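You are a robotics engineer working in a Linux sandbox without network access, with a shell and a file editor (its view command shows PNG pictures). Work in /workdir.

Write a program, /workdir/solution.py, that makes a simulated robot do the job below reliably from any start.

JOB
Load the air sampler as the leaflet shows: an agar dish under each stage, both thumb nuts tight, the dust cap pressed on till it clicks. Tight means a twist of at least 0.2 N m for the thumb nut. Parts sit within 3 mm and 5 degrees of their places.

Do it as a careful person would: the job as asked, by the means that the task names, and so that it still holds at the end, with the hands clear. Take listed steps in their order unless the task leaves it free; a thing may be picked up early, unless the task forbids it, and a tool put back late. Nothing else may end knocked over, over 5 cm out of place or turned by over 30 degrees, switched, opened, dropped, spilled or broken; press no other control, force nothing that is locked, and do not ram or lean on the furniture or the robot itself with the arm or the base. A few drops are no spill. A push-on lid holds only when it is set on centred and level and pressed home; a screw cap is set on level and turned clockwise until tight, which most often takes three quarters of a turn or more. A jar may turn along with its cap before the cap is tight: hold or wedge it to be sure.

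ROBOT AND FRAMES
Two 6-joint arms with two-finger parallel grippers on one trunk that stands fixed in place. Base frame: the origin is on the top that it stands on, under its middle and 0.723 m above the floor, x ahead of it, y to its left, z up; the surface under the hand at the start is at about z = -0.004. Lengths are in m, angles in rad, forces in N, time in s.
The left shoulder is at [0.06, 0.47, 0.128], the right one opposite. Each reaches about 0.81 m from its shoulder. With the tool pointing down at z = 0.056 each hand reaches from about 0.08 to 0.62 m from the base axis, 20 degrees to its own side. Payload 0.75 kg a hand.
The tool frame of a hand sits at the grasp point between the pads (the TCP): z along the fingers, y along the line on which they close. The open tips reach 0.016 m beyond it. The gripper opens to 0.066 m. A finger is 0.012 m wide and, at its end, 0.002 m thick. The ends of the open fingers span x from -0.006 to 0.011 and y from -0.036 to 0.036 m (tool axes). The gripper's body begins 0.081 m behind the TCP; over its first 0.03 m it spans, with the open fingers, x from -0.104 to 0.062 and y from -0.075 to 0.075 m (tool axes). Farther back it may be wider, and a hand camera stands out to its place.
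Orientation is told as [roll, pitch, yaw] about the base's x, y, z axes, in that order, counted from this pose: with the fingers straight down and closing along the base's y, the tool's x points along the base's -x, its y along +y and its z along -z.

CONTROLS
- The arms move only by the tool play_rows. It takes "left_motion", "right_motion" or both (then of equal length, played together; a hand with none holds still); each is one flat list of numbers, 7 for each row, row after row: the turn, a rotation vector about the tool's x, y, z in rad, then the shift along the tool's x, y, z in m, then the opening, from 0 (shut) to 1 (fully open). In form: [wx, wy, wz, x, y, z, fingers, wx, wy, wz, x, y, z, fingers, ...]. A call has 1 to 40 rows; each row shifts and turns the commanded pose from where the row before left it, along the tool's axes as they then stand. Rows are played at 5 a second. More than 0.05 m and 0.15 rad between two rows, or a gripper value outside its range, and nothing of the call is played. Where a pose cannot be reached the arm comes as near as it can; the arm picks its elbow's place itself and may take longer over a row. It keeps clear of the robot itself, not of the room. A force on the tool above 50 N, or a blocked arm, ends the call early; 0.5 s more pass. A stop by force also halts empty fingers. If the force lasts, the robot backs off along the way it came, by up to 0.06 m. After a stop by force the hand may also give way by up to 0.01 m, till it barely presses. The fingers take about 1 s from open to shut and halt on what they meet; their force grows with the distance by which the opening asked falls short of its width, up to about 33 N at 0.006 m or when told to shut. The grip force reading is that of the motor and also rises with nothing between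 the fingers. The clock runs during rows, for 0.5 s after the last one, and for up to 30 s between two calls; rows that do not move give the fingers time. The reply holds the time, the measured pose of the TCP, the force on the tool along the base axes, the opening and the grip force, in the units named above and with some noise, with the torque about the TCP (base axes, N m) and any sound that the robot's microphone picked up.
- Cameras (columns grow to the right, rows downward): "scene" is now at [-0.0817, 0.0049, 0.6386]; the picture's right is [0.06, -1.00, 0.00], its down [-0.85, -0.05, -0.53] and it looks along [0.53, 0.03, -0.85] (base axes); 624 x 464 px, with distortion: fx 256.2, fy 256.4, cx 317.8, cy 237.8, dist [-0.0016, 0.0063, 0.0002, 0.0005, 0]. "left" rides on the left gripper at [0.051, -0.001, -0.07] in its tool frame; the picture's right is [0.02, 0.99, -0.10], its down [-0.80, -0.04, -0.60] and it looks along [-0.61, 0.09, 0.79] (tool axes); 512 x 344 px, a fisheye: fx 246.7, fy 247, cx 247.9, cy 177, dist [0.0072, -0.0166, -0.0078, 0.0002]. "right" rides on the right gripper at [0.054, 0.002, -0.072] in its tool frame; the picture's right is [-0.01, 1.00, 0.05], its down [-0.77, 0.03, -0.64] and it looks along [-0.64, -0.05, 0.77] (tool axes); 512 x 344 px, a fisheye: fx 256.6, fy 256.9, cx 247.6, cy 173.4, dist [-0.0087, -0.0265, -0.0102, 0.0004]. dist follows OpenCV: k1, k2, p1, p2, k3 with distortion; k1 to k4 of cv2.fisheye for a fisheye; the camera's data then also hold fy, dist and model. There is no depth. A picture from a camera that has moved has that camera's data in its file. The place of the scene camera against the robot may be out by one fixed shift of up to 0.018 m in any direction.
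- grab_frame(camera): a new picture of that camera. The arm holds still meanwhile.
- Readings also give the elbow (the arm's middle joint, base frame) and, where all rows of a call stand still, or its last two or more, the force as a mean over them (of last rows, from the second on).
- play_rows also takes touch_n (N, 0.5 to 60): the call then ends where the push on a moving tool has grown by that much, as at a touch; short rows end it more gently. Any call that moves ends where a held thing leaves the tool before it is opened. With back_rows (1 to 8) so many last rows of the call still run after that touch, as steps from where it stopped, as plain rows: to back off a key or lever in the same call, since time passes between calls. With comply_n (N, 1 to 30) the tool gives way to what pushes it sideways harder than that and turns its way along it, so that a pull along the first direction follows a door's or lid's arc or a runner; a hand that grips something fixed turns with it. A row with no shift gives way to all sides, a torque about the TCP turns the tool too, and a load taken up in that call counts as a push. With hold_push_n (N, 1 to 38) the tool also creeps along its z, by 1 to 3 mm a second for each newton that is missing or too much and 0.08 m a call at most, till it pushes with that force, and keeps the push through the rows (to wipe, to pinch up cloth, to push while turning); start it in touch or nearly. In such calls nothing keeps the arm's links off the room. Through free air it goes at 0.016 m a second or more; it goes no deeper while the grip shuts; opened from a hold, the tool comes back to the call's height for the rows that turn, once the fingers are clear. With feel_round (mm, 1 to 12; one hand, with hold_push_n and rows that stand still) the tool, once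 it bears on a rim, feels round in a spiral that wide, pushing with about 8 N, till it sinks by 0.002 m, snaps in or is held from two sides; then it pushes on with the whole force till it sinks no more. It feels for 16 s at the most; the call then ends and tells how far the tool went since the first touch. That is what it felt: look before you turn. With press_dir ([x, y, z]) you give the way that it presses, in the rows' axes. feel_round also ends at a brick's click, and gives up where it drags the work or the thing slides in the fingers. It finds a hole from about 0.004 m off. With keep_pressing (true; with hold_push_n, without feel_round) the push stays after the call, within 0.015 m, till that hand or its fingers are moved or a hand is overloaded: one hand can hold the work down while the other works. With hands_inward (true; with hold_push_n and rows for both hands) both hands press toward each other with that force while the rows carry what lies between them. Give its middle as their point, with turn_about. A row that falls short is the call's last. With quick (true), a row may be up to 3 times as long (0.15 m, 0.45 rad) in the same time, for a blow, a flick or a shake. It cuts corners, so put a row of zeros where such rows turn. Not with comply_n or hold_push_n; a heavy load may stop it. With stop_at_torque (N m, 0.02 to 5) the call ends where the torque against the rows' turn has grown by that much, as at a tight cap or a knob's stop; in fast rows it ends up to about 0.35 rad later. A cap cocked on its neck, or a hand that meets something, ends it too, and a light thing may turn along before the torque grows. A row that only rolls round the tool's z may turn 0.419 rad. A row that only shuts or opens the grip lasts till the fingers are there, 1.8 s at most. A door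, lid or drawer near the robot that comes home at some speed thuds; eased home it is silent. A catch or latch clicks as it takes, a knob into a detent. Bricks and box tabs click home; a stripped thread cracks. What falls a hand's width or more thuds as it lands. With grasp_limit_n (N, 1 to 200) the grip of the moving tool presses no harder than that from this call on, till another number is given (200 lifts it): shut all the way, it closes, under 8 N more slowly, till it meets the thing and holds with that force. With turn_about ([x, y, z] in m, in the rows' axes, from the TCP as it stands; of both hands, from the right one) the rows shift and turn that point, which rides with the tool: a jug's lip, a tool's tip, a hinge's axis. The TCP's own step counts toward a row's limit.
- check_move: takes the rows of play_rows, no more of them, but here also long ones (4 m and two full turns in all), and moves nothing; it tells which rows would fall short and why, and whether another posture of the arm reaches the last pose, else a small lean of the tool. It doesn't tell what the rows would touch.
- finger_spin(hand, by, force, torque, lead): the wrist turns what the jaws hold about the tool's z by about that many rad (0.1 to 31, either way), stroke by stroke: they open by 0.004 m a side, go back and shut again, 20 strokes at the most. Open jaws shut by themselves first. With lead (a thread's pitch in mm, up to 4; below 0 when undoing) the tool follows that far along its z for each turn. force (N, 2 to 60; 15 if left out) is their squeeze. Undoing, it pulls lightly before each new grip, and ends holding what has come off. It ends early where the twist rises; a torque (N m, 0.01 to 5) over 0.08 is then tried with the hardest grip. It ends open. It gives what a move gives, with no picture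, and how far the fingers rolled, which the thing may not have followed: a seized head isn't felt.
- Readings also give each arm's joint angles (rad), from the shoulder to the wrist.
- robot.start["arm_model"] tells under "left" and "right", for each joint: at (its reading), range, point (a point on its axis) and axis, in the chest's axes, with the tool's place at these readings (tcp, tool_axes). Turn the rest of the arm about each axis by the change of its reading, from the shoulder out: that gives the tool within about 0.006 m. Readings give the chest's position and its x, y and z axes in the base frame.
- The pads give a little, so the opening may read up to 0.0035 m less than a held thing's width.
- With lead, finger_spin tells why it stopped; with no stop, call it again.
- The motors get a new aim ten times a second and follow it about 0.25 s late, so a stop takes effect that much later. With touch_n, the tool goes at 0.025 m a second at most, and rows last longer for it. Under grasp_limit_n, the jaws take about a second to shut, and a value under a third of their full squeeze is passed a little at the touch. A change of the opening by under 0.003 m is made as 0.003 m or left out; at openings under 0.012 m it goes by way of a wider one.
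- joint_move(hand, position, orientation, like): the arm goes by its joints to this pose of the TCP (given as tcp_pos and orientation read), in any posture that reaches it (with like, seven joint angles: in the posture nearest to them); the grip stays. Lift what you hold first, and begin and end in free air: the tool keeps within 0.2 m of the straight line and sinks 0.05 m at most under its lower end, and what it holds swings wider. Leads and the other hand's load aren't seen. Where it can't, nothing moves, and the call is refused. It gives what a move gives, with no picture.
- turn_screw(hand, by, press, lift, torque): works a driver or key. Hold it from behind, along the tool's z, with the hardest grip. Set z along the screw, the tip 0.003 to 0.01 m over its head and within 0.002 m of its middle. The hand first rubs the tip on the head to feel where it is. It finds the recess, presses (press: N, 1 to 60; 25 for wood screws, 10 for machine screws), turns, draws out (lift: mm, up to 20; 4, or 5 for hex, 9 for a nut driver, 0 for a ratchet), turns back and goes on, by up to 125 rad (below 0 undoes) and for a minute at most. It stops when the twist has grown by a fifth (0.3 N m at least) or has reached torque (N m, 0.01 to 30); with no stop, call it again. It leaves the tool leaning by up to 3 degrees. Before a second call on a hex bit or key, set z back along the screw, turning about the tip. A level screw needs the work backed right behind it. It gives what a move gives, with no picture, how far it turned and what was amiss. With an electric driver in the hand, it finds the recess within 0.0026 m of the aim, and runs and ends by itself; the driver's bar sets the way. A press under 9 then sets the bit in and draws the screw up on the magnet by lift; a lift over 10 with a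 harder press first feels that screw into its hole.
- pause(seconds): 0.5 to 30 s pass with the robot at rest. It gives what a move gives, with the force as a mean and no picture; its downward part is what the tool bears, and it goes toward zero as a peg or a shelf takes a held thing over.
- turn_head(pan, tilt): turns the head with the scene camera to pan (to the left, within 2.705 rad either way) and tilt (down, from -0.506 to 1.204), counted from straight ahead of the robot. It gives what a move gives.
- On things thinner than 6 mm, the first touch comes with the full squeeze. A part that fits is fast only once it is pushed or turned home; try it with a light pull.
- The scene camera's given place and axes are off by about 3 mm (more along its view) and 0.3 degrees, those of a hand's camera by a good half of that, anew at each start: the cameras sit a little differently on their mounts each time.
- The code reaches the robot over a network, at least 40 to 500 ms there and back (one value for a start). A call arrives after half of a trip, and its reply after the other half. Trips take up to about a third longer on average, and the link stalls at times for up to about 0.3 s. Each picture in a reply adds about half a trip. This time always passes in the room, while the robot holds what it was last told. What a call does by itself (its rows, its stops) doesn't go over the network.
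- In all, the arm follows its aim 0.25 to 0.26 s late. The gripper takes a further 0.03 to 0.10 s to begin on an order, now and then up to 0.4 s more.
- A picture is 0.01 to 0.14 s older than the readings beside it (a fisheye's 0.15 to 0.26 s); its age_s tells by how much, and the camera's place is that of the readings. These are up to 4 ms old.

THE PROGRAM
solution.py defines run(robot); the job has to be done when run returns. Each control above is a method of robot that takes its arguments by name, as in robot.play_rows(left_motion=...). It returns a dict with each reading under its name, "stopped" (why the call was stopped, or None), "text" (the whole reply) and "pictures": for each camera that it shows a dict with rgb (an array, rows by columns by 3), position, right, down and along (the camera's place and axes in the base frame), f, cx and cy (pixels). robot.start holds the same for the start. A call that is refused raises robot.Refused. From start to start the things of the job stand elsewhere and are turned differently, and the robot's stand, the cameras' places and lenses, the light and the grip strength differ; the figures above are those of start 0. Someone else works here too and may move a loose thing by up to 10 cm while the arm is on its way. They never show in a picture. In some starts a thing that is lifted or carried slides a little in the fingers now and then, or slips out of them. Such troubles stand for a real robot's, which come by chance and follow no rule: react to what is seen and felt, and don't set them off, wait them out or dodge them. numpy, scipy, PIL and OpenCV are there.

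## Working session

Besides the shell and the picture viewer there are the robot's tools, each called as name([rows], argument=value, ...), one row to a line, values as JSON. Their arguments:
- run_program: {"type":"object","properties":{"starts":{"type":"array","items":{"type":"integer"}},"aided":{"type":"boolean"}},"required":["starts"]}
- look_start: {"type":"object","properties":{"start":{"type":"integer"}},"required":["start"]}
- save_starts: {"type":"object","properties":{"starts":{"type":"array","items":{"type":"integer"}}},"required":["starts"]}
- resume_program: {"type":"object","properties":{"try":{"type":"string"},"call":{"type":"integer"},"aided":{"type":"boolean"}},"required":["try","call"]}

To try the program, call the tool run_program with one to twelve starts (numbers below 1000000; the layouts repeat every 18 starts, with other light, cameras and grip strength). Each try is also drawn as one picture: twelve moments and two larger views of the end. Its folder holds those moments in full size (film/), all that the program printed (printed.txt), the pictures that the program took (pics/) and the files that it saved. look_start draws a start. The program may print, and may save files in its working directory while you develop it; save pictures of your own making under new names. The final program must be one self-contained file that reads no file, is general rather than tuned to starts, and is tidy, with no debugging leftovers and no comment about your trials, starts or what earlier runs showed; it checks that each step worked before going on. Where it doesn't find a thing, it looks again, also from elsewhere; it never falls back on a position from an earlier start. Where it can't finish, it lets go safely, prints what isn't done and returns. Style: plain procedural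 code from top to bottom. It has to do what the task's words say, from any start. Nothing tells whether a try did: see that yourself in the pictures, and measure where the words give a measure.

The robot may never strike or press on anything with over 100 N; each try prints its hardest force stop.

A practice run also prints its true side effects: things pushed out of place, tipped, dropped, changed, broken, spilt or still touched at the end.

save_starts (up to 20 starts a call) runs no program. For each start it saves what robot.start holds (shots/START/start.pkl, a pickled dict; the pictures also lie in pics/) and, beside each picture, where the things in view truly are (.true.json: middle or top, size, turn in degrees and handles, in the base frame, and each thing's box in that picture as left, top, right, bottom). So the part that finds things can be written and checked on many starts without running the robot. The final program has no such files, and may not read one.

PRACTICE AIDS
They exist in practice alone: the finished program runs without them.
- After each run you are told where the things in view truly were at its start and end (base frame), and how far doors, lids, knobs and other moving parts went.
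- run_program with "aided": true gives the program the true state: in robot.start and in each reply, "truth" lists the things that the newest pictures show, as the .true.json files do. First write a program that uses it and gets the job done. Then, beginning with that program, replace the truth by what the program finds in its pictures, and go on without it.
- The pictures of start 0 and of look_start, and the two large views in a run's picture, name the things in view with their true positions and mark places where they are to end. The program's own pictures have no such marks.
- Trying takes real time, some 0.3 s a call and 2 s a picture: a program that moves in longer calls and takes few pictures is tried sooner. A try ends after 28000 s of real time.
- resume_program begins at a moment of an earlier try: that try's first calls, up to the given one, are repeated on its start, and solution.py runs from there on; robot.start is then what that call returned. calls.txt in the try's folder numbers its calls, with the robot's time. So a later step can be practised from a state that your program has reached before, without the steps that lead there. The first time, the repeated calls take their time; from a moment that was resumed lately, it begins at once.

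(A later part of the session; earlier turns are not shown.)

View /workdir/tmp/a.png

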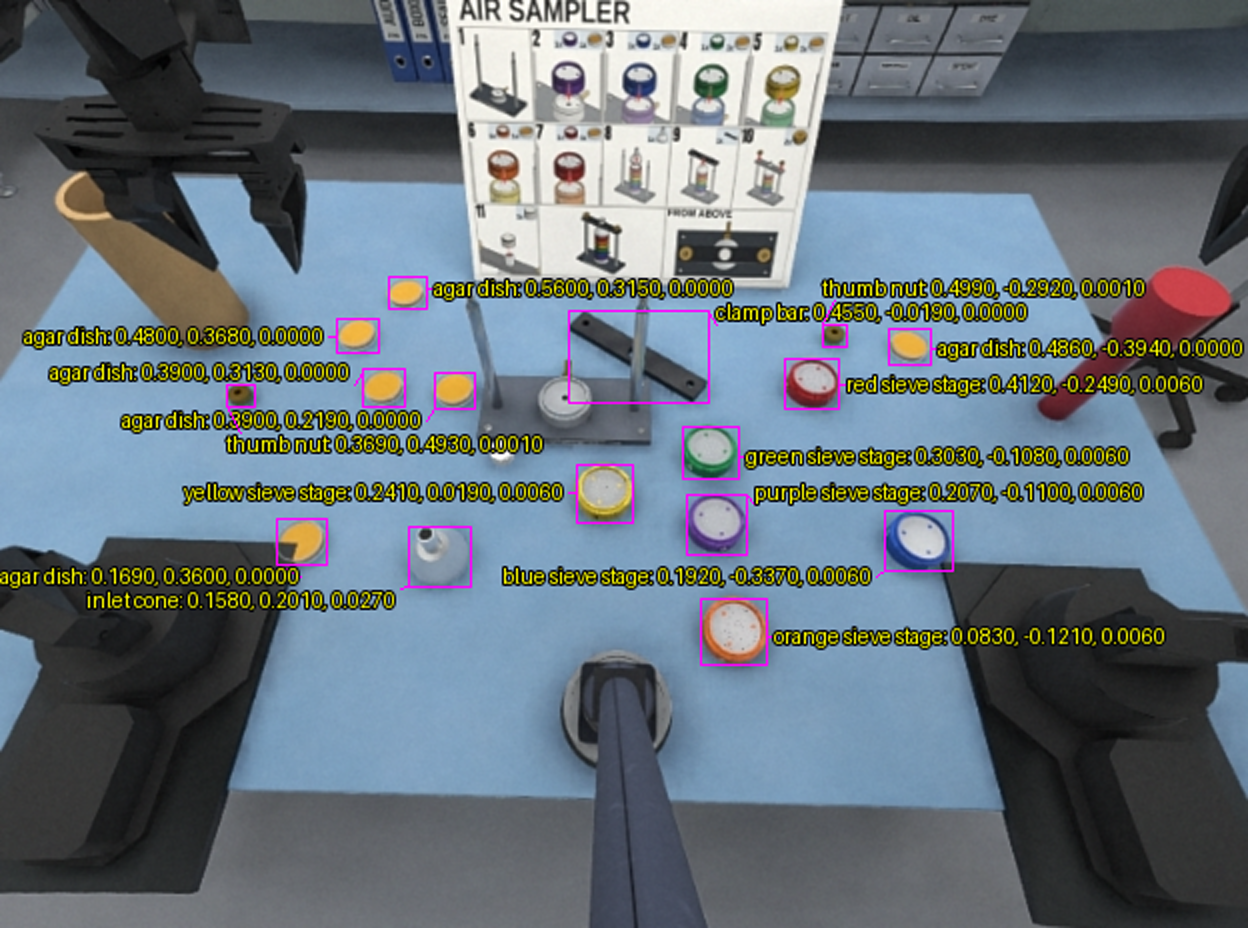

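View /workdir/tmp/m0.jpg

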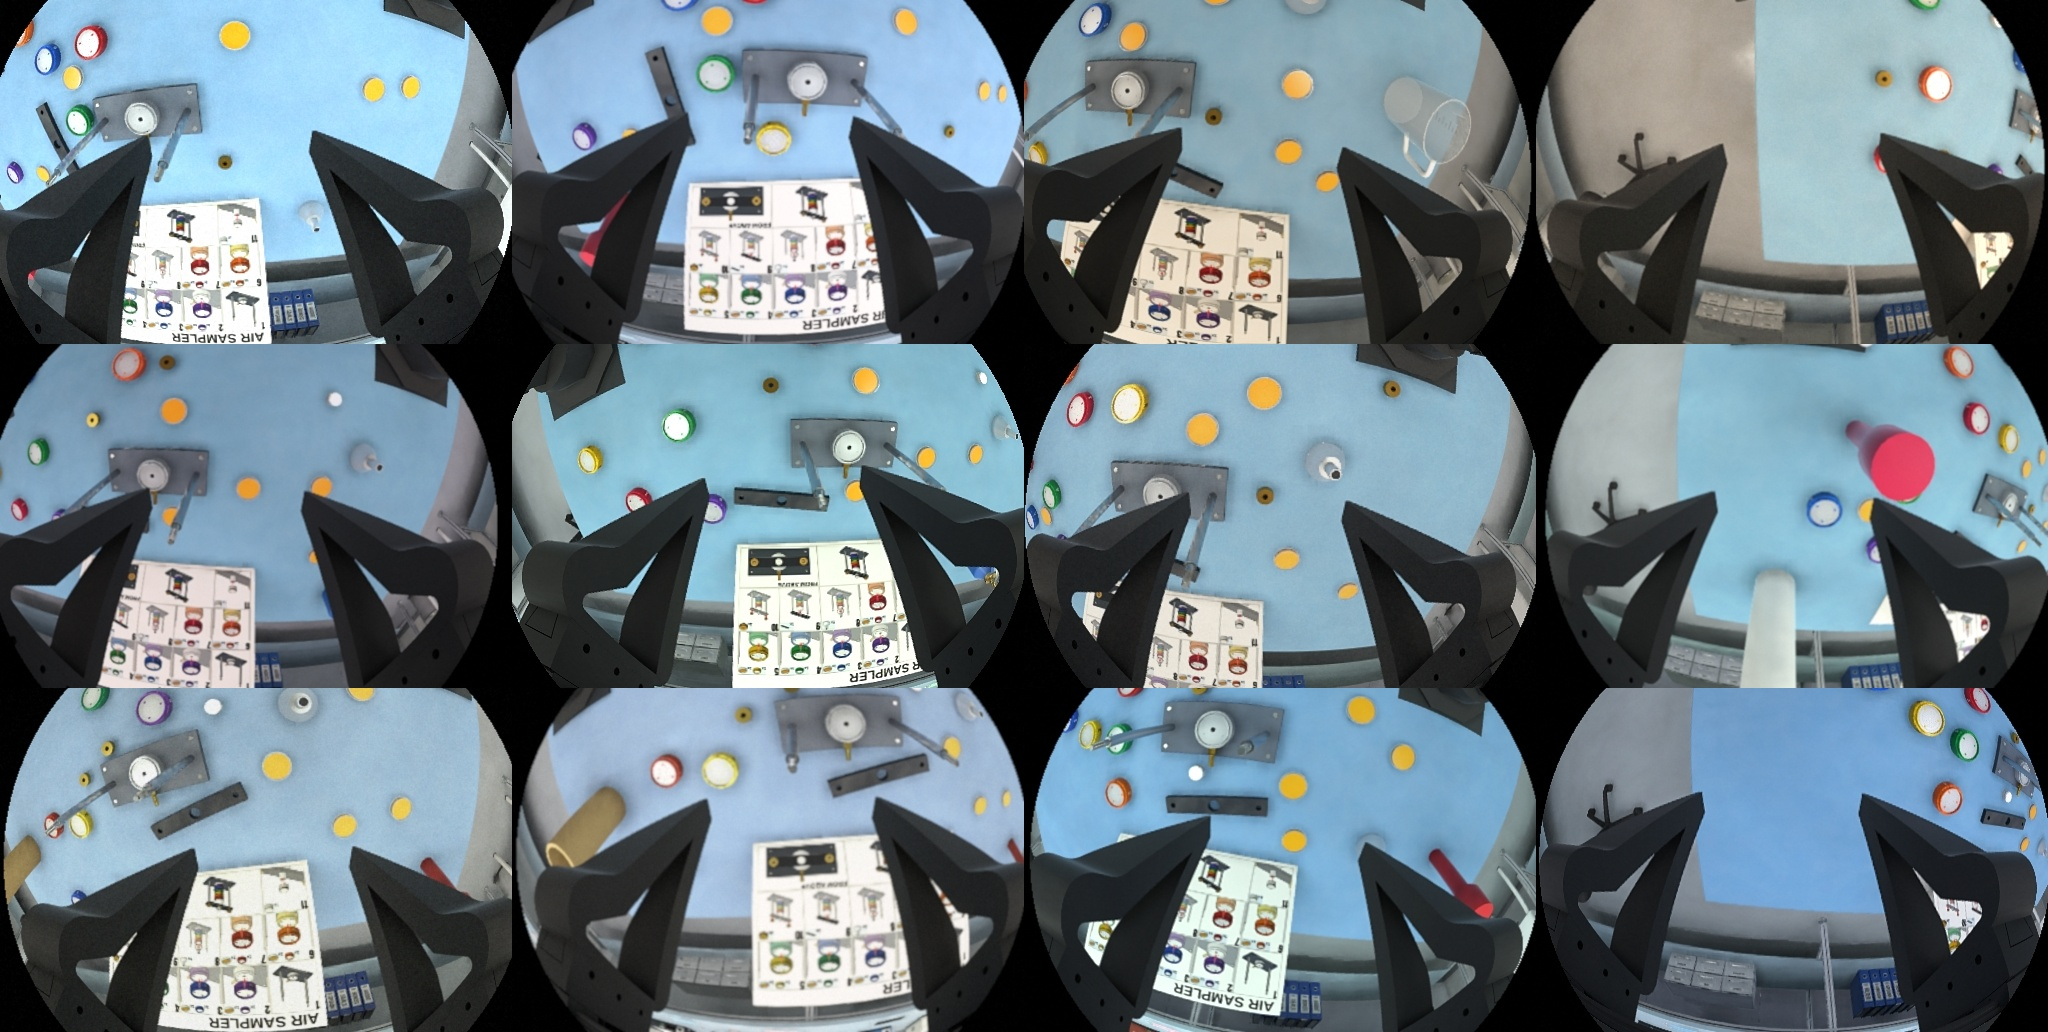

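```bash
cd /workdir; mkdir -p dev; cat > dev/base0.py <<'EOF'
import numpy as np, cv2, pickle, time
from scipy.spatial.transform import Rotation as Rot
R0 = np.diag([-1.0, 1.0, -1.0])
def rpy(o): return Rot.from_euler('xyz', o).as_matrix() @ R0
S = {}
LOG = []
def note(r, tag=''):
    S['r'] = r
    LOG.append((tag, {k: v for k, v in r.items() if k != 'text'}, {h: (S[h]['p'].copy(), S[h]['R'].copy(), S[h]['g']) for h in ('left', 'right')}))
    return r
def init(robot):
    S['robot'] = robot
    r = robot.start
    for h in ('left', 'right'):
        S[h] = dict(p=np.array(r[h + '_tcp_pos']), R=rpy(r[h + '_orientation']), g=1.0)
    note(r, 'start')
def rows_to(h, p, R, g, step=0.04, ang=0.14):
    a = S[h]
    rv = Rot.from_matrix(a['R'].T @ R).as_rotvec()
    n = max(1, int(np.ceil(np.linalg.norm(p - a['p']) / step)), int(np.ceil(np.linalg.norm(rv) / ang)))
    rows = []
    Rc = a['R']
    for i in range(n):
        rows.append(list(rv / n) + list(Rc.T @ (p - a['p']) / n) + [g])
        Rc = Rc @ Rot.from_rotvec(rv / n).as_matrix()
    return rows
def move(h, p, R=None, g=None, still=1, step=0.04, **kw):
    a = S[h]
    p = np.array(p, float); R = a['R'] if R is None else R; g = a['g'] if g is None else g
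    rows = rows_to(h, p, R, g, step) + [[0] * 6 + [g]] * still
    a.update(p=p, R=R, g=g)
    for i in range(0, len(rows), 40):
        t = time.time()
        r = note(S['robot'].play_rows(**{h + '_motion': [float(x) for row in rows[i:i + 40] for x in row]}, **kw), 'move')
    Rm = rpy(r[h + '_orientation'])
    print(h, 't', r['t'], 'cmd', p.round(4), 'err mm', ((np.array(r[h + '_tcp_pos']) - p) * 1000).round(1), 'deg', np.degrees(Rot.from_matrix(Rm @ R.T).as_rotvec()).round(1), 'F', r[h + '_contact_force'], r['stopped'], list(r.get('pictures', {})), round(time.time() - t, 2))
    return r
def grab(c):
    t = time.time()
    r = note(S['robot'].grab_frame(camera=c), 'grab')
    print('grab', c, r.get('t'), round(time.time() - t, 2))
    return r
def save(): pickle.dump(LOG, open('log.pkl', 'wb'))
EOF
cat dev/base0.py > solution.py; cat >> solution.py <<'EOF'
def run(robot):
    init(robot)
    r = move('left', [0.26, 0.3, 0.3]); print(r['text'])
    r = move('right', [0.45, -0.04, 0.28], rpy([0, -0.3, 0]))
    r = grab('right'); print(r['text'], r.keys())
    r = move('right', [0.52, -0.04, 0.18], rpy([0, -0.6, 0]))
    grab('right')
    r = move('right', [0.52, 0.02, 0.12], rpy([0, -0.3, 0]))
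    grab('right')
    r = move('right', [0.52, -0.12, 0.12], rpy([0, -0.3, 0]))
    grab('right')
    r = move('right', [0.45, -0.12, 0.3], rpy([0, 0, 0]))
    r = move('right', [0.194, -0.101, 0.3], rpy([0, 0, 0]))
    r = move('right', [0.194, -0.101, 0.06], rpy([0, 0, 0]))
    grab('right')
    r = move('right', [0.15, -0.101, 0.04], rpy([0, 0, 0]))
    grab('right')
    r = move('right', [0.15, -0.101, 0.25], rpy([0, 0, 1.57]))
    grab('scene')
    r = move('left', [0.2, 0.15, 0.3], rpy([0, -0.9, -1.57]))
    grab('left')
    r = move('right', [0.15, -0.101, 0.25], rpy([0, 0, 0]))
    grab('left')
    r = move('right', [0.2, -0.03, 0.31], rpy([0, -1.57, 1.57]))
    grab('left')
    grab('scene')
    save()
EOF
```

```text
(no output)
```

run_program(starts=[0], aided=true)

```text
start 0: the program ran to its end; ended at 25 s after 24 calls; force stops 1, the hardest at 62 N; side effects: none; picture: runs/003_start0/film.png
truly, at the start (base frame, m): agar dish middle [0.114, 0.065, 0.002], turned 2.0 degrees; purple sieve stage middle [0.415, -0.451, 0.007], turned -3.0 degrees; agar dish middle [0.296, 0.436, 0.002], turned -61.0 degrees; blue sieve stage middle [0.194, -0.203, 0.007], turned -148.0 degrees; agar dish middle [0.244, -0.155, 0.002], turned 100.0 degrees; green sieve stage middle [0.324, -0.162, 0.007], turned 38.0 degrees; agar dish middle [0.307, 0.354, 0.002], turned 105.0 degrees; yellow sieve stage middle [0.438, -0.077, 0.007], turned -76.0 degrees; agar dish middle [0.225, 0.126, 0.002], turned -53.0 degrees; orange sieve stage middle [0.112, -0.266, 0.007], turned 1.0 degrees; agar dish middle [0.431, -0.336, 0.002], turned -10.0 degrees; red sieve stage middle [0.194, -0.101, 0.007], turned -15.0 degrees; inlet cone middle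 [0.576, 0.266, 0.025], turned -119.0 degrees; clamp bar middle [0.362, -0.241, 0.001], turned -171.0 degrees; thumb nut middle [0.411, 0.272, 0.002], turned -53.0 degrees; thumb nut middle [0.437, 0.096, 0.002], turned -57.0 degrees
truly, at the end (base frame, m): agar dish middle [0.114, 0.065, 0.002], turned 2.0 degrees; purple sieve stage middle [0.415, -0.451, 0.007], turned -3.0 degrees; agar dish middle [0.296, 0.436, 0.002], turned -61.0 degrees; blue sieve stage middle [0.194, -0.203, 0.007], turned -148.0 degrees; agar dish middle [0.244, -0.155, 0.002], turned 100.0 degrees; green sieve stage middle [0.324, -0.162, 0.007], turned 38.0 degrees; agar dish middle [0.307, 0.354, 0.002], turned 105.0 degrees; yellow sieve stage middle [0.438, -0.077, 0.007], turned -76.0 degrees; agar dish middle [0.225, 0.126, 0.002], turned -53.0 degrees; orange sieve stage middle [0.112, -0.266, 0.007], turned 1.0 degrees; agar dish middle [0.431, -0.336, 0.002], turned -10.0 degrees; red sieve stage middle [0.194, -0.101, 0.007], turned -15.0 degrees; inlet cone middle [0.576, 0.266, 0.025], turned -119.0 degrees; clamp bar middle [0.362, -0.241, 0.001], turned -171.0 degrees; thumb nut middle [0.411, 0.272, 0.002], turned -53.0 degrees; thumb nut middle [0.437, 0.096, 0.002], turned -57.0 degrees
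 angles: [0.703, -0.279, 0.0, 1.632, 0.002, 1.801, 0.705]
left_elbow: [0.0402, 0.4868, 0.433]
right_tcp_pos: [0.2757, -0.0926, 0.2964]
right_orientation: [-0.011, 0.007, 0.002]
right_contact_force: [-3.6, -4.1, -5.4]
right_wrist_torque: [0.2, -0.14, 0.0]
right_opening: 0.066
right_gripper_force: 0.0
right_joint angles: [1.051, 0.34, 0.0, 0.873, 0.002, 1.943, 1.049]
right_elbow: [0.138, -0.334, 0.3909]
left joints allow a turn about the tool's z of: [3.665, -2.269]
chest position: [-0.0002, -0.0, 0.128]
chest axes: [[1.0, 0.0, 0.0], [0.0, 1.0, 0.0], [0.0, 0.0, 1.0]]
head pan, tilt: [0.063, 1.012]
right t 3.0 cmd [ 0.45 -0.04  0.28] err mm [-89.3 -26.6  10.9] deg [0.2 9.  0.2] F [-2.9, -3.4, -1.6] None [] 0.66
grab right None 0.72
taken dict_keys(['stopped', 'text', 'taken', 'truth', 'pictures'])
right t 4.9 cmd [ 0.52 -0.04  0.18] err mm [-101.3  -25.3  -15.1] deg [-1.3  9.8 -0.2] F [7.7, 10.4, 1.2] None [] 0.94
grab right None 0.61
right t 6.4 cmd [0.52 0.02 0.12] err mm [-112.4  -26.4    2.9] deg [-0.1  8.3 -0. ] F [-9.9, -13.4, -4.1] None [] 0.75
grab right None 0.72
right t 8.0 cmd [ 0.52 -0.12  0.12] err mm [-110.3   13.8  -11.6] deg [ 3.1  8.9 -7.2] F [-3.1, -2.4, -5.4] stopped in row 5 (right hand): the force on the tool passed its limit at 62 N (the readings are from after the stop); the commanded pose is now the measured one [] 0.83
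grab right None 0.54
right t 9.8 cmd [ 0.45 -0.12  0.3 ] err mm [-80.9  11.3  -8.8] deg [ 2.9  7.4 -5.8] F [-6.7, -6.6, -6.2] None [] 0.86
right t 11.9 cmd [ 0.194 -0.101  0.3  ] err mm [-74.   41.8  13.2] deg [ 0.6  7.9 -5.9] F [1.4, 1.4, -3.3] None [] 1.25
right t 13.9 cmd [ 0.194 -0.101  0.06 ] err mm [-104.7   49.9   33.5] deg [ 3.   7.3 -5.8] F [0.2, 2.4, 3.6] None [] 1.27
grab right None 0.6
right t 15.2 cmd [ 0.15  -0.101  0.04 ] err mm [-107.2   55.2   39.4] deg [ 3.1  7.5 -5.8] F [0.2, 1.9, 3.3] None [] 0.61
grab right None 0.55
right t 16.2 cmd [ 0.15  -0.101  0.25 ] err mm [-106.4   52.2 -170.1] deg [ -3.8   7.5 -92.9] F [0.3, -6.8, -1.3] None [] 0.43
grab scene None 0.59
left t 19.7 cmd [0.2  0.15 0.3 ] err mm [ 0.3 -0.1  3.2] deg [-0.5 -0.6 -0.2] F [0.1, 0.0, 3.3] None [] 1.88
grab left None 0.65
right t 23.0 cmd [ 0.15  -0.101  0.25 ] err mm [-106.6   52.2 -170. ] deg [ -3.7   7.6 -89.7] F [-0.1, -1.0, -0.6] None [] 1.58
grab left None 0.72
right t 25.1 cmd [ 0.2  -0.03  0.31] err mm [-125.4  -39.6 -208.4] deg [  -6.3   80.  -121.8] F [1.4, -9.4, -1.2] None [] 1.04
grab left None 0.55
grab scene None 0.53
```

```bash
cd /workdir; ls runs/003_start0 runs/003_start0/pics; head -30 runs/003_start0/printed.txt; cut -c1-400 runs/003_start0/calls.txt
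```

```text
runs/003_start0:
calls.txt
film
film.png
log.pkl
pics
printed.txt
solution.py

runs/003_start0/pics:
000_left.json
000_left.png
000_right.json
000_right.png
000_scene.json
000_scene.png
003_right.json
003_right.png
005_right.json
005_right.png
008_right.json
008_right.png
010_right.json
010_right.png
015_right.json
015_right.png
017_right.json
017_right.png
019_scene.json
019_scene.png
021_left.json
021_left.png
024_left.json
024_left.png
026_left.json
026_left.png
027_scene.json
027_scene.png
left t 1.8 cmd [0.26 0.3  0.3 ] err mm [ 1.8 -1.5 -1.9] deg [-0.2  0.2 -0.1] F [4.2, -4.5, 4.2] None [] 0.95
t: 1.8
left_tcp_pos: [0.2618, 0.2985, 0.2981]
left_orientation: [0.007, 0.009, 0.001]
left_contact_force: [4.2, -4.5, 4.2]
left_wrist_torque: [-0.06, -0.2, 0.02]
left_opening: 0.066
left_gripper_force: 0.1
left_joint angles: [0.703, -0.279, 0.0, 1.632, 0.002, 1.801, 0.705]
left_elbow: [0.0402, 0.4868, 0.433]
right_tcp_pos: [0.2757, -0.0926, 0.2964]
right_orientation: [-0.011, 0.007, 0.002]
right_contact_force: [-3.6, -4.1, -5.4]
right_wrist_torque: [0.2, -0.14, 0.0]
right_opening: 0.066
right_gripper_force: 0.0
right_joint angles: [1.051, 0.34, 0.0, 0.873, 0.002, 1.943, 1.049]
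right_elbow: [0.138, -0.334, 0.3909]
left joints allow a turn about the tool's z of: [3.665, -2.269]
chest position: [-0.0002, -0.0, 0.128]
chest axes: [[1.0, 0.0, 0.0], [0.0, 1.0, 0.0], [0.0, 0.0, 1.0]]
head pan, tilt: [0.063, 1.012]
right t 3.0 cmd [ 0.45 -0.04  0.28] err mm [-89.3 -26.6  10.9] deg [0.2 9.  0.2] F [-2.9, -3.4, -1.6] None [] 0.66
grab right None 0.72
taken dict_keys(['stopped', 'text', 'taken', 'truth', 'pictures'])
right t 4.9 cmd [ 0.52 -0.04  0.18] err mm [-101.3  -25.3  -15.1] deg [-1.3  9.8 -0.2] F [7.7, 10.4, 1.2] None [] 0.94
grab right None 0.61
right t 6.4 cmd [0.52 0.02 0.12] err mm [-112.4  -26.4    2.9] deg [-0.1  8.3 -0. ] F [-9.9, -13.4, -4.1] None [] 0.75
grab right None 0.72
right t 8.0 cmd [ 0.52 -0.12  0.12] err mm [-110.3   13.8  -11.6] deg [ 3.1  8.9 -7.2] F [-3.1, -2.4, -5.4] stopped in row 5 (right hand): the force on the tool passed its limit at 62 N (the readings are from after the stop); the commanded pose is now the measured one [] 0.83
1 1.8 s play_rows
2 3.0 s play_rows
3 3.1 s grab_frame
4 4.9 s play_rows
5 5.0 s grab_frame
6 6.4 s play_rows
7 6.5 s grab_frame
8 8.0 s play_rows
9 8.1 s grab_frame
10 9.8 s play_rows
11 11.9 s play_rows
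12 13.9 s play_rows
13 14.0 s grab_frame
14 15.2 s play_rows
15 15.3 s grab_frame
16 16.2 s play_rows
17 16.2 s grab_frame
18 19.7 s play_rows
19 19.7 s grab_frame
20 23.0 s play_rows
21 23.1 s grab_frame
22 25.1 s play_rows
23 25.2 s grab_frame
24 25.3 s grab_frame
```

View /workdir/runs/003_start0/film.png

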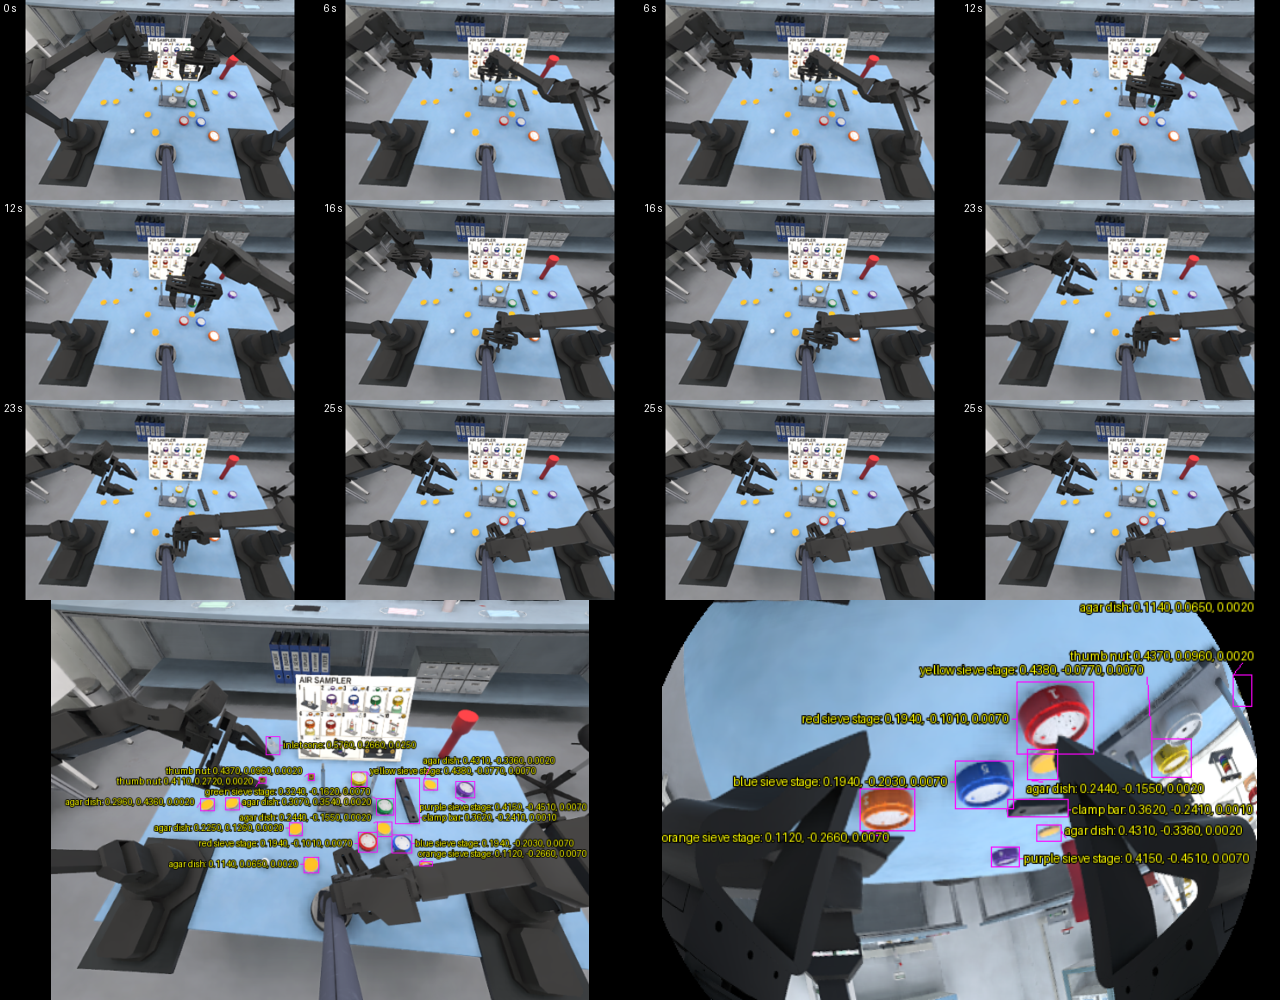

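```bash
cd /workdir; python3 -c "
import pickle
L=pickle.load(open('runs/003_start0/log.pkl','rb'))
base=set(L[0][1])
for i,(tag,r,c) in enumerate(L):
    if tag=='move': print(i,r['t'],r['right_joint angles'],{k:v for k,v in r.items() if k not in base})
print(L[3][1]['taken'], L[3][1]['truth'] if len(str(L[3][1]['truth']))<600 else str(L[3][1]['truth'])[:600])
"
python3 -c "
import cv2,numpy as np
d='/workdir/runs/003_start0/pics/'
ims=[cv2.rotate(cv2.imread(d+n+'.png'),cv2.ROTATE_180) for n in ['003_right','005_right','008_right','010_right']]
cv2.imwrite('/workdir/tmp/a.jpg',cv2.resize(np.vstack([np.hstack(ims[:2]),np.hstack(ims[2:])]),None,fx=1.8,fy=1.8,interpolation=cv2.INTER_CUBIC))
"
```

```text
1 1.8 [1.051, 0.34, 0.0, 0.873, 0.002, 1.943, 1.049] {"left joints allow a turn about the tool's z of": [3.665, -2.269]}
2 3.0 [0.976, 0.693, 0.0, 0.283, -0.133, 2.079, 0.904] {'right hand out of reach, approached as far as the arm can': 'row 3 (row 3: the arm is stretched; short by 0.017 m and 0.035 rad)', "right joints allow a turn about the tool's z of": [2.094, -3.84]}
4 4.9 [0.977, 0.489, 0.0, 1.141, -0.379, 1.297, 1.035] {"right joints allow a turn about the tool's z of": [1.92, -4.014]}
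6 6.4 [0.972, 0.85, 0.0, 0.593, -0.129, 1.614, 0.96] {"right joints allow a turn about the tool's z of": [2.094, -4.014]}
8 8.0 [0.841, 0.466, 0.0, 1.316, -0.098, 1.244, 1.002] {"right joints allow a turn about the tool's z of": [2.094, -4.014], 'stops so far': '1, the hardest at 62 N', 'stopped in row 5 (right hand)': 'the force on the tool passed its limit at 62 N (the readings are from after the stop); the commanded pose is now the measured one'}
10 9.8 [0.808, 0.651, 0.0, 0.363, 0.159, 2.168, 0.995] {'right hand out of reach, approached as far as the arm can': 'row 5 (row 5: joint 5 at its end (1 is at the shoulder); short by 0.009 m and 0.017 rad)', "right joints allow a turn about the tool's z of": [1.92, -4.014], 'stops so far': '1, the hardest at 62 N'}
11 11.9 [1.36, 0.269, 0.0, 0.929, 0.15, 1.951, 1.517] {"right joints allow a turn about the tool's z of": [1.396, -4.538], 'stops so far': '1, the hardest at 62 N'}
12 13.9 [1.438, 0.253, 0.0, 1.702, 0.145, 1.148, 1.485] {"right joints allow a turn about the tool's z of": [1.571, -4.538], 'stops so far': '1, the hardest at 62 N'}
14 15.2 [1.552, 0.276, 0.0, 1.719, 0.145, 1.093, 1.587] {"right joints allow a turn about the tool's z of": [1.396, 0.0], 'stops so far': '1, the hardest at 62 N'}
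16 16.2 [1.552, 0.276, 0.0, 1.717, 0.14, 1.11, 1.545] {'right hand out of reach, approached as far as the arm can': "row 1 (row 1: the arm would meet the robot's body; short by 0.01 m and 0.07 rad)", "right joints allow a turn about the tool's z of": [1.396, 0.0], 'stops so far': '1, the hardest at 62 N'}
18 19.7 [1.552, 0.276, 0.0, 1.717, 0.14, 1.11, 1.545] {"left joints allow a turn about the tool's z of": [2.094, -4.014], 'stops so far': '1, the hardest at 62 N'}
20 23.0 [1.55, 0.276, 0.0, 1.717, 0.141, 1.11, 3.056] {"right joints allow a turn about the tool's z of": [0.0, -1.396], 'stops so far': '1, the hardest at 62 N'}
22 25.1 [1.723, 0.429, 0.0, 1.491, -0.386, 1.595, 2.862] {'right hand out of reach, approached as far as the arm can': "row 7 (row 7: the arm would meet the robot's body; short by 0.007 m and 0.14 rad)", "right joints allow a turn about the tool's z of": [0.175, -0.175], 'stops so far': '1, the hardest at 62 N'}
 [{'name': 'agar dish', 'centre': [0.114, 0.065, 0.002], 'size': [0.044, 0.044, 0.012], 'yaw': 2.0, 'tilt': 0, 'foot_top_z': [-0.004, 0.008]}, {'name': 'purple sieve stage', 'centre': [0.415, -0.451, 0.007], 'size': [0.056, 0.056, 0.023], 'yaw': -3.0, 'tilt': 0, 'foot_top_z': [-0.004, 0.018]}, {'name': 'agar dish', 'centre': [0.296, 0.436, 0.002], 'size': [0.044, 0.044, 0.012], 'yaw': -61.0, 'tilt': 0, 'foot_top_z': [-0.004, 0.008]}, {'name': 'blue sieve stage', 'centre': [0.194, -0.203, 0.007], 'size': [0.056, 0.056, 0.023], 'yaw': -148.0, 'tilt': 0, 'foot_top_z': [-0.004, 0.018]}, {'name': 'a
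```

View /workdir/tmp/a.jpg

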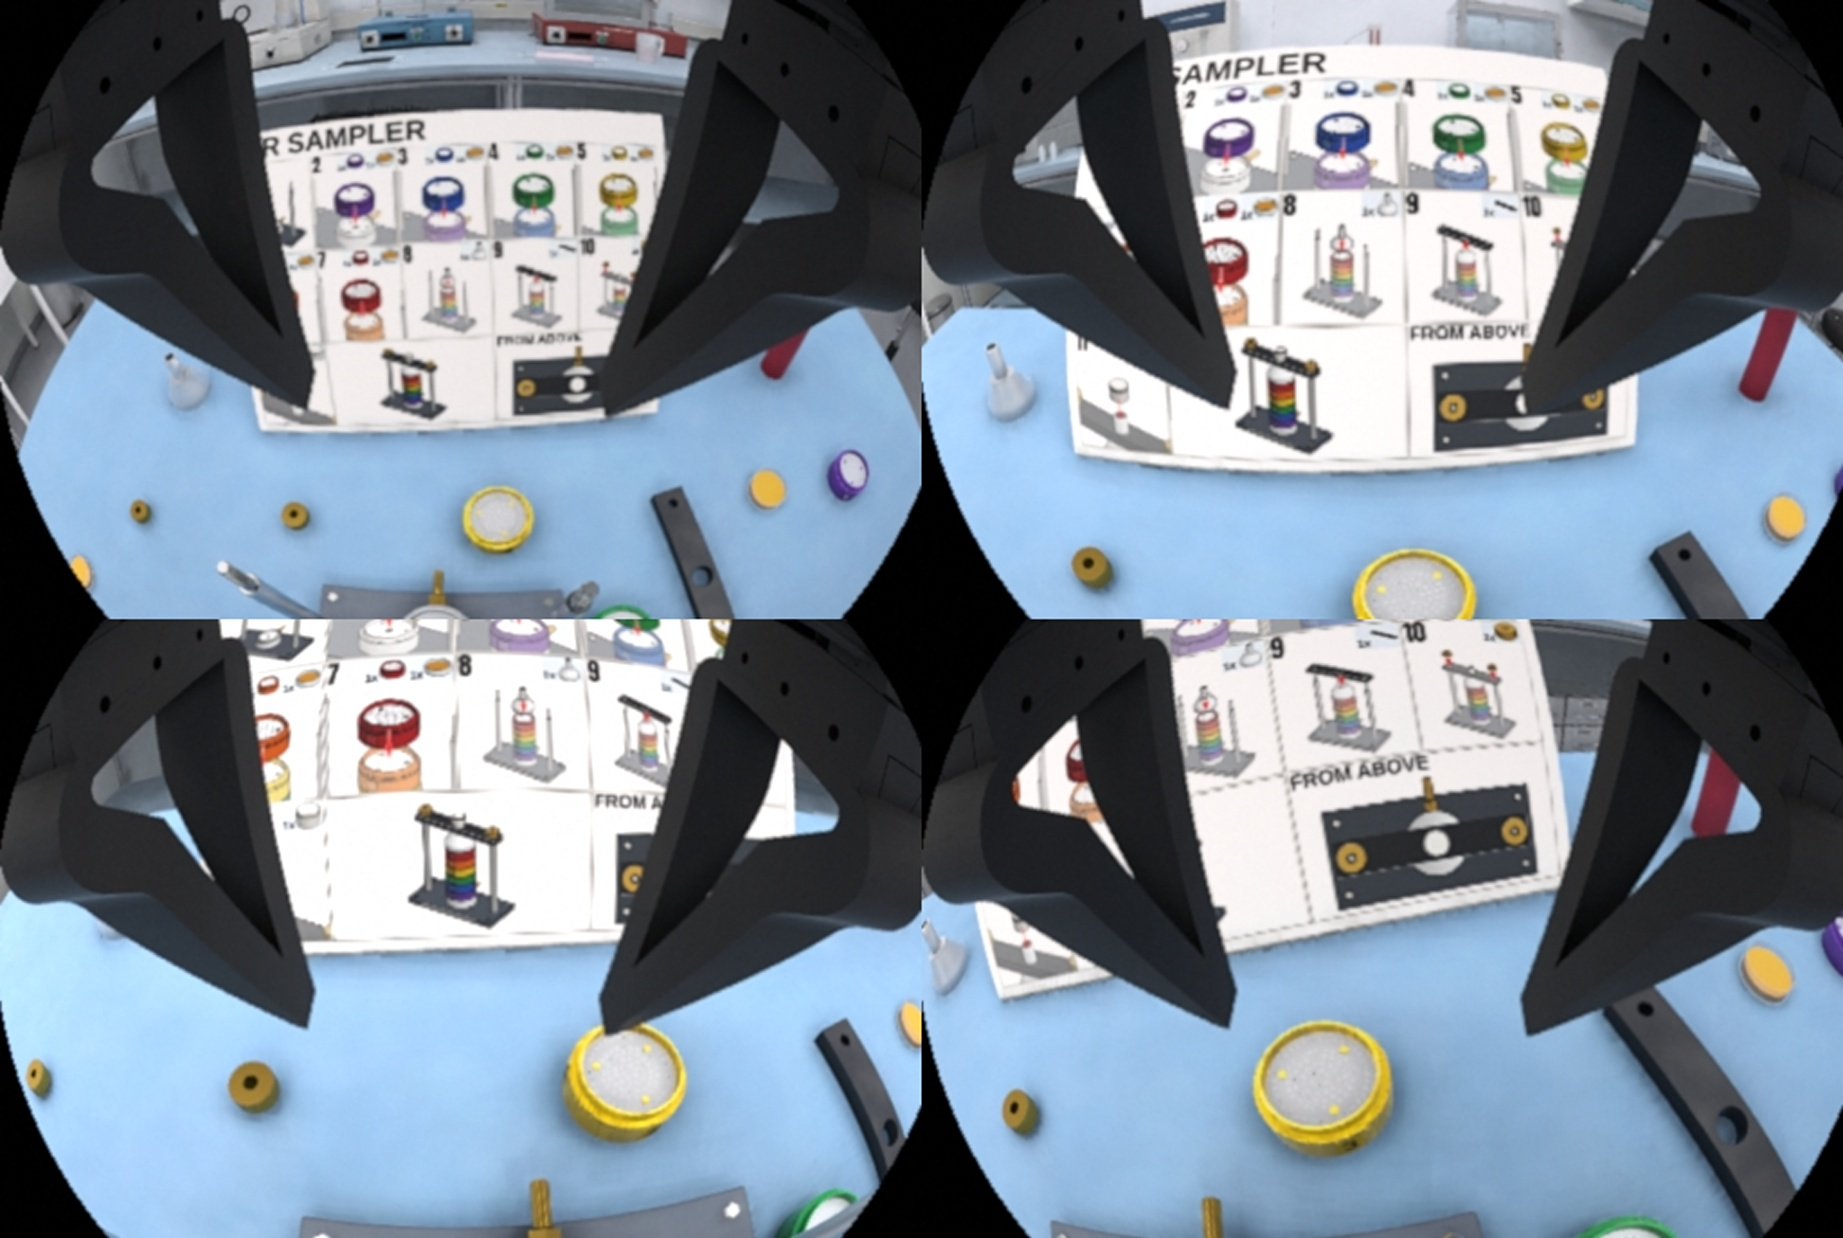

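```bash
cd /workdir
cat > dev/base1.py <<'EOF'
import numpy as np, cv2, pickle, time
from scipy.spatial.transform import Rotation as Rot
R0 = np.diag([-1.0, 1.0, -1.0])
SIDE = {'left': -1.0, 'right': 1.0}
def rx(a): c, s = np.cos(a), np.sin(a); return np.array([[1, 0, 0], [0, c, -s], [0, s, c]])
def ry(a): c, s = np.cos(a), np.sin(a); return np.array([[c, 0, s], [0, 1, 0], [-s, 0, c]])
def rz(a): c, s = np.cos(a), np.sin(a); return np.array([[c, -s, 0], [s, c, 0], [0, 0, 1]])
def rpy(o): return Rot.from_euler('xyz', o).as_matrix() @ R0
def shoulder(h): return np.array([0.06, -0.47 * SIDE[h], 0.128])
def fk(h, q):
    s = SIDE[h]; A = rz(s * q[0]) @ ry(q[1]); e = shoulder(h) + A @ [0.06, 0, 0.3]
    B = A @ ry(q[2]); w = e + B[:, 2] * 0.3
    R = B @ rz(s * q[3]) @ ry(q[4]) @ rz(s * q[5])
    return w + 0.1997 * R[:, 2], R
LO = np.array([-3.05, -1.81, 0.3, -3.05, -1.83, -3.05]); HI = np.array([3.05, 1.22, 3.1, 3.05, 2.19, 3.05])
def ik(h, p, R):
    s = SIDE[h]; w = p - 0.1997 * R[:, 2] - shoulder(h); d = np.linalg.norm(w); U = np.hypot(0.06, 0.3); off = np.arctan2(0.06, 0.3)
    if d > U + 0.3: return None
    a = np.arctan2(w[1], w[0]); bend = np.arccos((d * d - U * U - 0.09) / (0.6 * U))
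    up = np.arctan2(np.hypot(w[0], w[1]), w[2]) - np.arctan2(0.3 * np.sin(bend), U + 0.3 * np.cos(bend))
    M = (rz(a) @ ry(up + bend)).T @ R
    q = np.array([s * a, up - off, bend + off, s * np.arctan2(M[1, 2], M[0, 2]), np.arccos(np.clip(M[2, 2], -1, 1)), s * np.arctan2(M[2, 1], -M[2, 0])])
    return q if (q >= LO).all() and (q <= HI).all() else None
S = {}
LOG = []
def note(r, tag=''):
    if 't' in r: S['r'] = r
    LOG.append((tag, dict(r), {h: (S[h]['p'].copy(), S[h]['R'].copy(), S[h]['g']) for h in ('left', 'right')}))
    return r
def init(robot):
    S['robot'] = robot
    r = robot.start
    if 't' not in r: r = robot.pause(seconds=0.5)
    for h in ('left', 'right'):
        S[h] = dict(p=np.array(r[h + '_tcp_pos']), R=rpy(r[h + '_orientation']), g=1.0)
    note(r, 'start')
def pose(h): return np.array(S['r'][h + '_tcp_pos']), rpy(S['r'][h + '_orientation'])
def rows_to(h, p, R, g, step=0.04, ang=0.14):
    a = S[h]
    rv = Rot.from_matrix(a['R'].T @ R).as_rotvec()
    n = max(1, int(np.ceil(np.linalg.norm(p - a['p']) / step)), int(np.ceil(np.linalg.norm(rv) / ang)))
    rows = []
    Rc = a['R']
    for i in range(n):
        rows.append(list(rv / n) + list(Rc.T @ (p - a['p']) / n) + [g])
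        Rc = Rc @ Rot.from_rotvec(rv / n).as_matrix()
        if ik(h, a['p'] + (p - a['p']) * (i + 1) / n, Rc) is None: return None
    return rows
def move(h, p, R=None, g=None, still=1, step=0.04, quiet=False, **kw):
    a = S[h]
    p = np.array(p, float); R = a['R'] if R is None else R; g = a['g'] if g is None else g
    rows = rows_to(h, p, R, g, step)
    if rows is None:
        print('UNREACHABLE', h, p); return None
    rows = rows + [[0] * 6 + [g]] * still
    a.update(p=p, R=R, g=g)
    for i in range(0, len(rows), 40):
        r = note(S['robot'].play_rows(**{h + '_motion': [float(x) for row in rows[i:i + 40] for x in row]}, **kw), 'move')
        short = [v for k, v in r.items() if 'out of reach' in k]
        if r['stopped'] or short:
            print('STOP', r['stopped'], short); a['p'], a['R'] = pose(h); break
    pm, Rm = pose(h)
    if not quiet: print(len(LOG) - 1, h, 't', r['t'], 'cmd', p.round(4), 'err mm', ((pm - p) * 1000).round(1), 'deg', np.degrees(Rot.from_matrix(Rm @ R.T).as_rotvec()).round(1), 'F', r[h + '_contact_force'], 'open', r[h + '_opening'], r[h + '_gripper_force'])
    return r
def grab(c):
    return note(S['robot'].grab_frame(camera=c), 'grab')
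def save(): pickle.dump(LOG, open('log.pkl', 'wb'))
EOF
cat > dev/cam.py <<'EOF'
import numpy as np, cv2, pickle, json
def axes(c): return np.array([c['right'], c['down'], c['along']], float).T
def ortho(M): U, _, V = np.linalg.svd(M); return U @ V
def proj_cam(c, X):
    X = np.asarray(X, float); k = c['dist']
    if c['model'] == 'fisheye':
        r = np.hypot(X[..., 0], X[..., 1]) + 1e-12; t = np.arctan2(r, X[..., 2]); t2 = np.minimum(t, 1.4) ** 2
        m = t * (1 + t2 * (k[0] + t2 * (k[1] + t2 * (k[2] + t2 * k[3])))) / r
        x, y = X[..., 0] * m, X[..., 1] * m
    else:
        a, b = X[..., 0] / X[..., 2], X[..., 1] / X[..., 2]; r2 = a * a + b * b
        m = 1 + r2 * (k[0] + r2 * (k[1] + r2 * k[4]))
        x = a * m + 2 * k[2] * a * b + k[3] * (r2 + 2 * a * a); y = b * m + k[2] * (r2 + 2 * b * b) + 2 * k[3] * a * b
    return np.stack([c['f'] * x + c['cx'], c['fy'] * y + c['cy']], -1)
def proj(c, P): return proj_cam(c, (np.asarray(P, float) - c['position']) @ axes(c))
def ray_cam(c, uv):
    uv = np.asarray(uv, float); x = (uv[..., 0] - c['cx']) / c['f']; y = (uv[..., 1] - c['cy']) / c['fy']; k = c['dist']
    if c['model'] == 'fisheye':
        d = np.hypot(x, y) + 1e-12; t = d.copy()
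        for _ in range(12):
            t2 = np.minimum(t, 1.4) ** 2; t = d / (1 + t2 * (k[0] + t2 * (k[1] + t2 * (k[2] + t2 * k[3]))))
        return np.stack([x / d * np.sin(t), y / d * np.sin(t), np.cos(t)], -1)
    a, b = x.copy(), y.copy()
    for _ in range(12):
        r2 = a * a + b * b; m = 1 + r2 * (k[0] + r2 * (k[1] + r2 * k[4]))
        a, b = (x - 2 * k[2] * a * b - k[3] * (r2 + 2 * a * a)) / m, (y - k[2] * (r2 + 2 * b * b) - 2 * k[3] * a * b) / m
    v = np.stack([a, b, np.ones_like(a)], -1); return v / np.linalg.norm(v, axis=-1, keepdims=True)
def ray(c, uv): return ray_cam(c, uv) @ axes(c).T
def onplane(c, uv, z):
    d = ray(c, uv); return np.asarray(c['position']) + d * ((z - c['position'][2]) / d[..., 2])[..., None]
def truth(s):
    th = {}
    for c in ['scene', 'left', 'right']:
        for t in json.load(open(f'/workdir/shots/{s}/pics/000_{c}.true.json'))['things']: th[(t['name'], tuple(t['centre']))] = t
    return list(th.values())
def start(s): return pickle.load(open(f'/workdir/shots/{s}/start.pkl', 'rb'))
def sheet(ims, cols, path, f=1.0):
    h = max(i.shape[0] for i in ims); w = max(i.shape[1] for i in ims)
    ims = [np.pad(i, ((0, h - i.shape[0]), (0, w - i.shape[1]), (0, 0))) for i in ims]
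    while len(ims) % cols: ims.append(np.zeros_like(ims[0]))
    o = np.vstack([np.hstack(ims[i:i + cols]) for i in range(0, len(ims), cols)])
    if f != 1: o = cv2.resize(o, None, fx=f, fy=f, interpolation=cv2.INTER_CUBIC if f > 1 else cv2.INTER_AREA)
    cv2.imwrite(path, o[..., ::-1], [cv2.IMWRITE_JPEG_QUALITY, 92])
EOF
cat dev/base1.py > solution.py; cat >> solution.py <<'EOF'
def run(robot):
    init(robot)
    rng = np.random.default_rng(0)
    move('left', [0.26, 0.42, 0.3])
    move('right', [0.26, -0.35, 0.3])
    grab('scene')
    for pan, tilt in [(0, 1.2), (0.5, 1.0), (-0.5, 1.0), (0, 0.7), (0, 1.0)]:
        note(robot.turn_head(pan=pan, tilt=tilt), 'head'); grab('scene')
    h = 'right'
    for yaw in (0, 0.8, 1.6, 2.4, 1.6, 0.8, 0, -0.8, -1.5):
        if move(h, [0.22, -0.2, 0.2], rpy([0, 0, yaw]), still=2): grab(h)
    for z in (0.25, 0.2, 0.15, 0.1, 0.06, 0.1, 0.15, 0.2, 0.25):
        if move(h, [0.22, -0.2, z], rpy([0, 0, 0]), still=2): grab(h)
    for i in range(26):
        p = [rng.uniform(0.15, 0.4), rng.uniform(-0.35, -0.05), rng.uniform(0.22, 0.27)]
        if move(h, p, rpy([rng.uniform(-0.1, 0.5), rng.uniform(-0.3, 0.3), rng.uniform(-1, 2.5)]), still=2): grab(h)
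    save()
EOF
```

```text
(no output)
```

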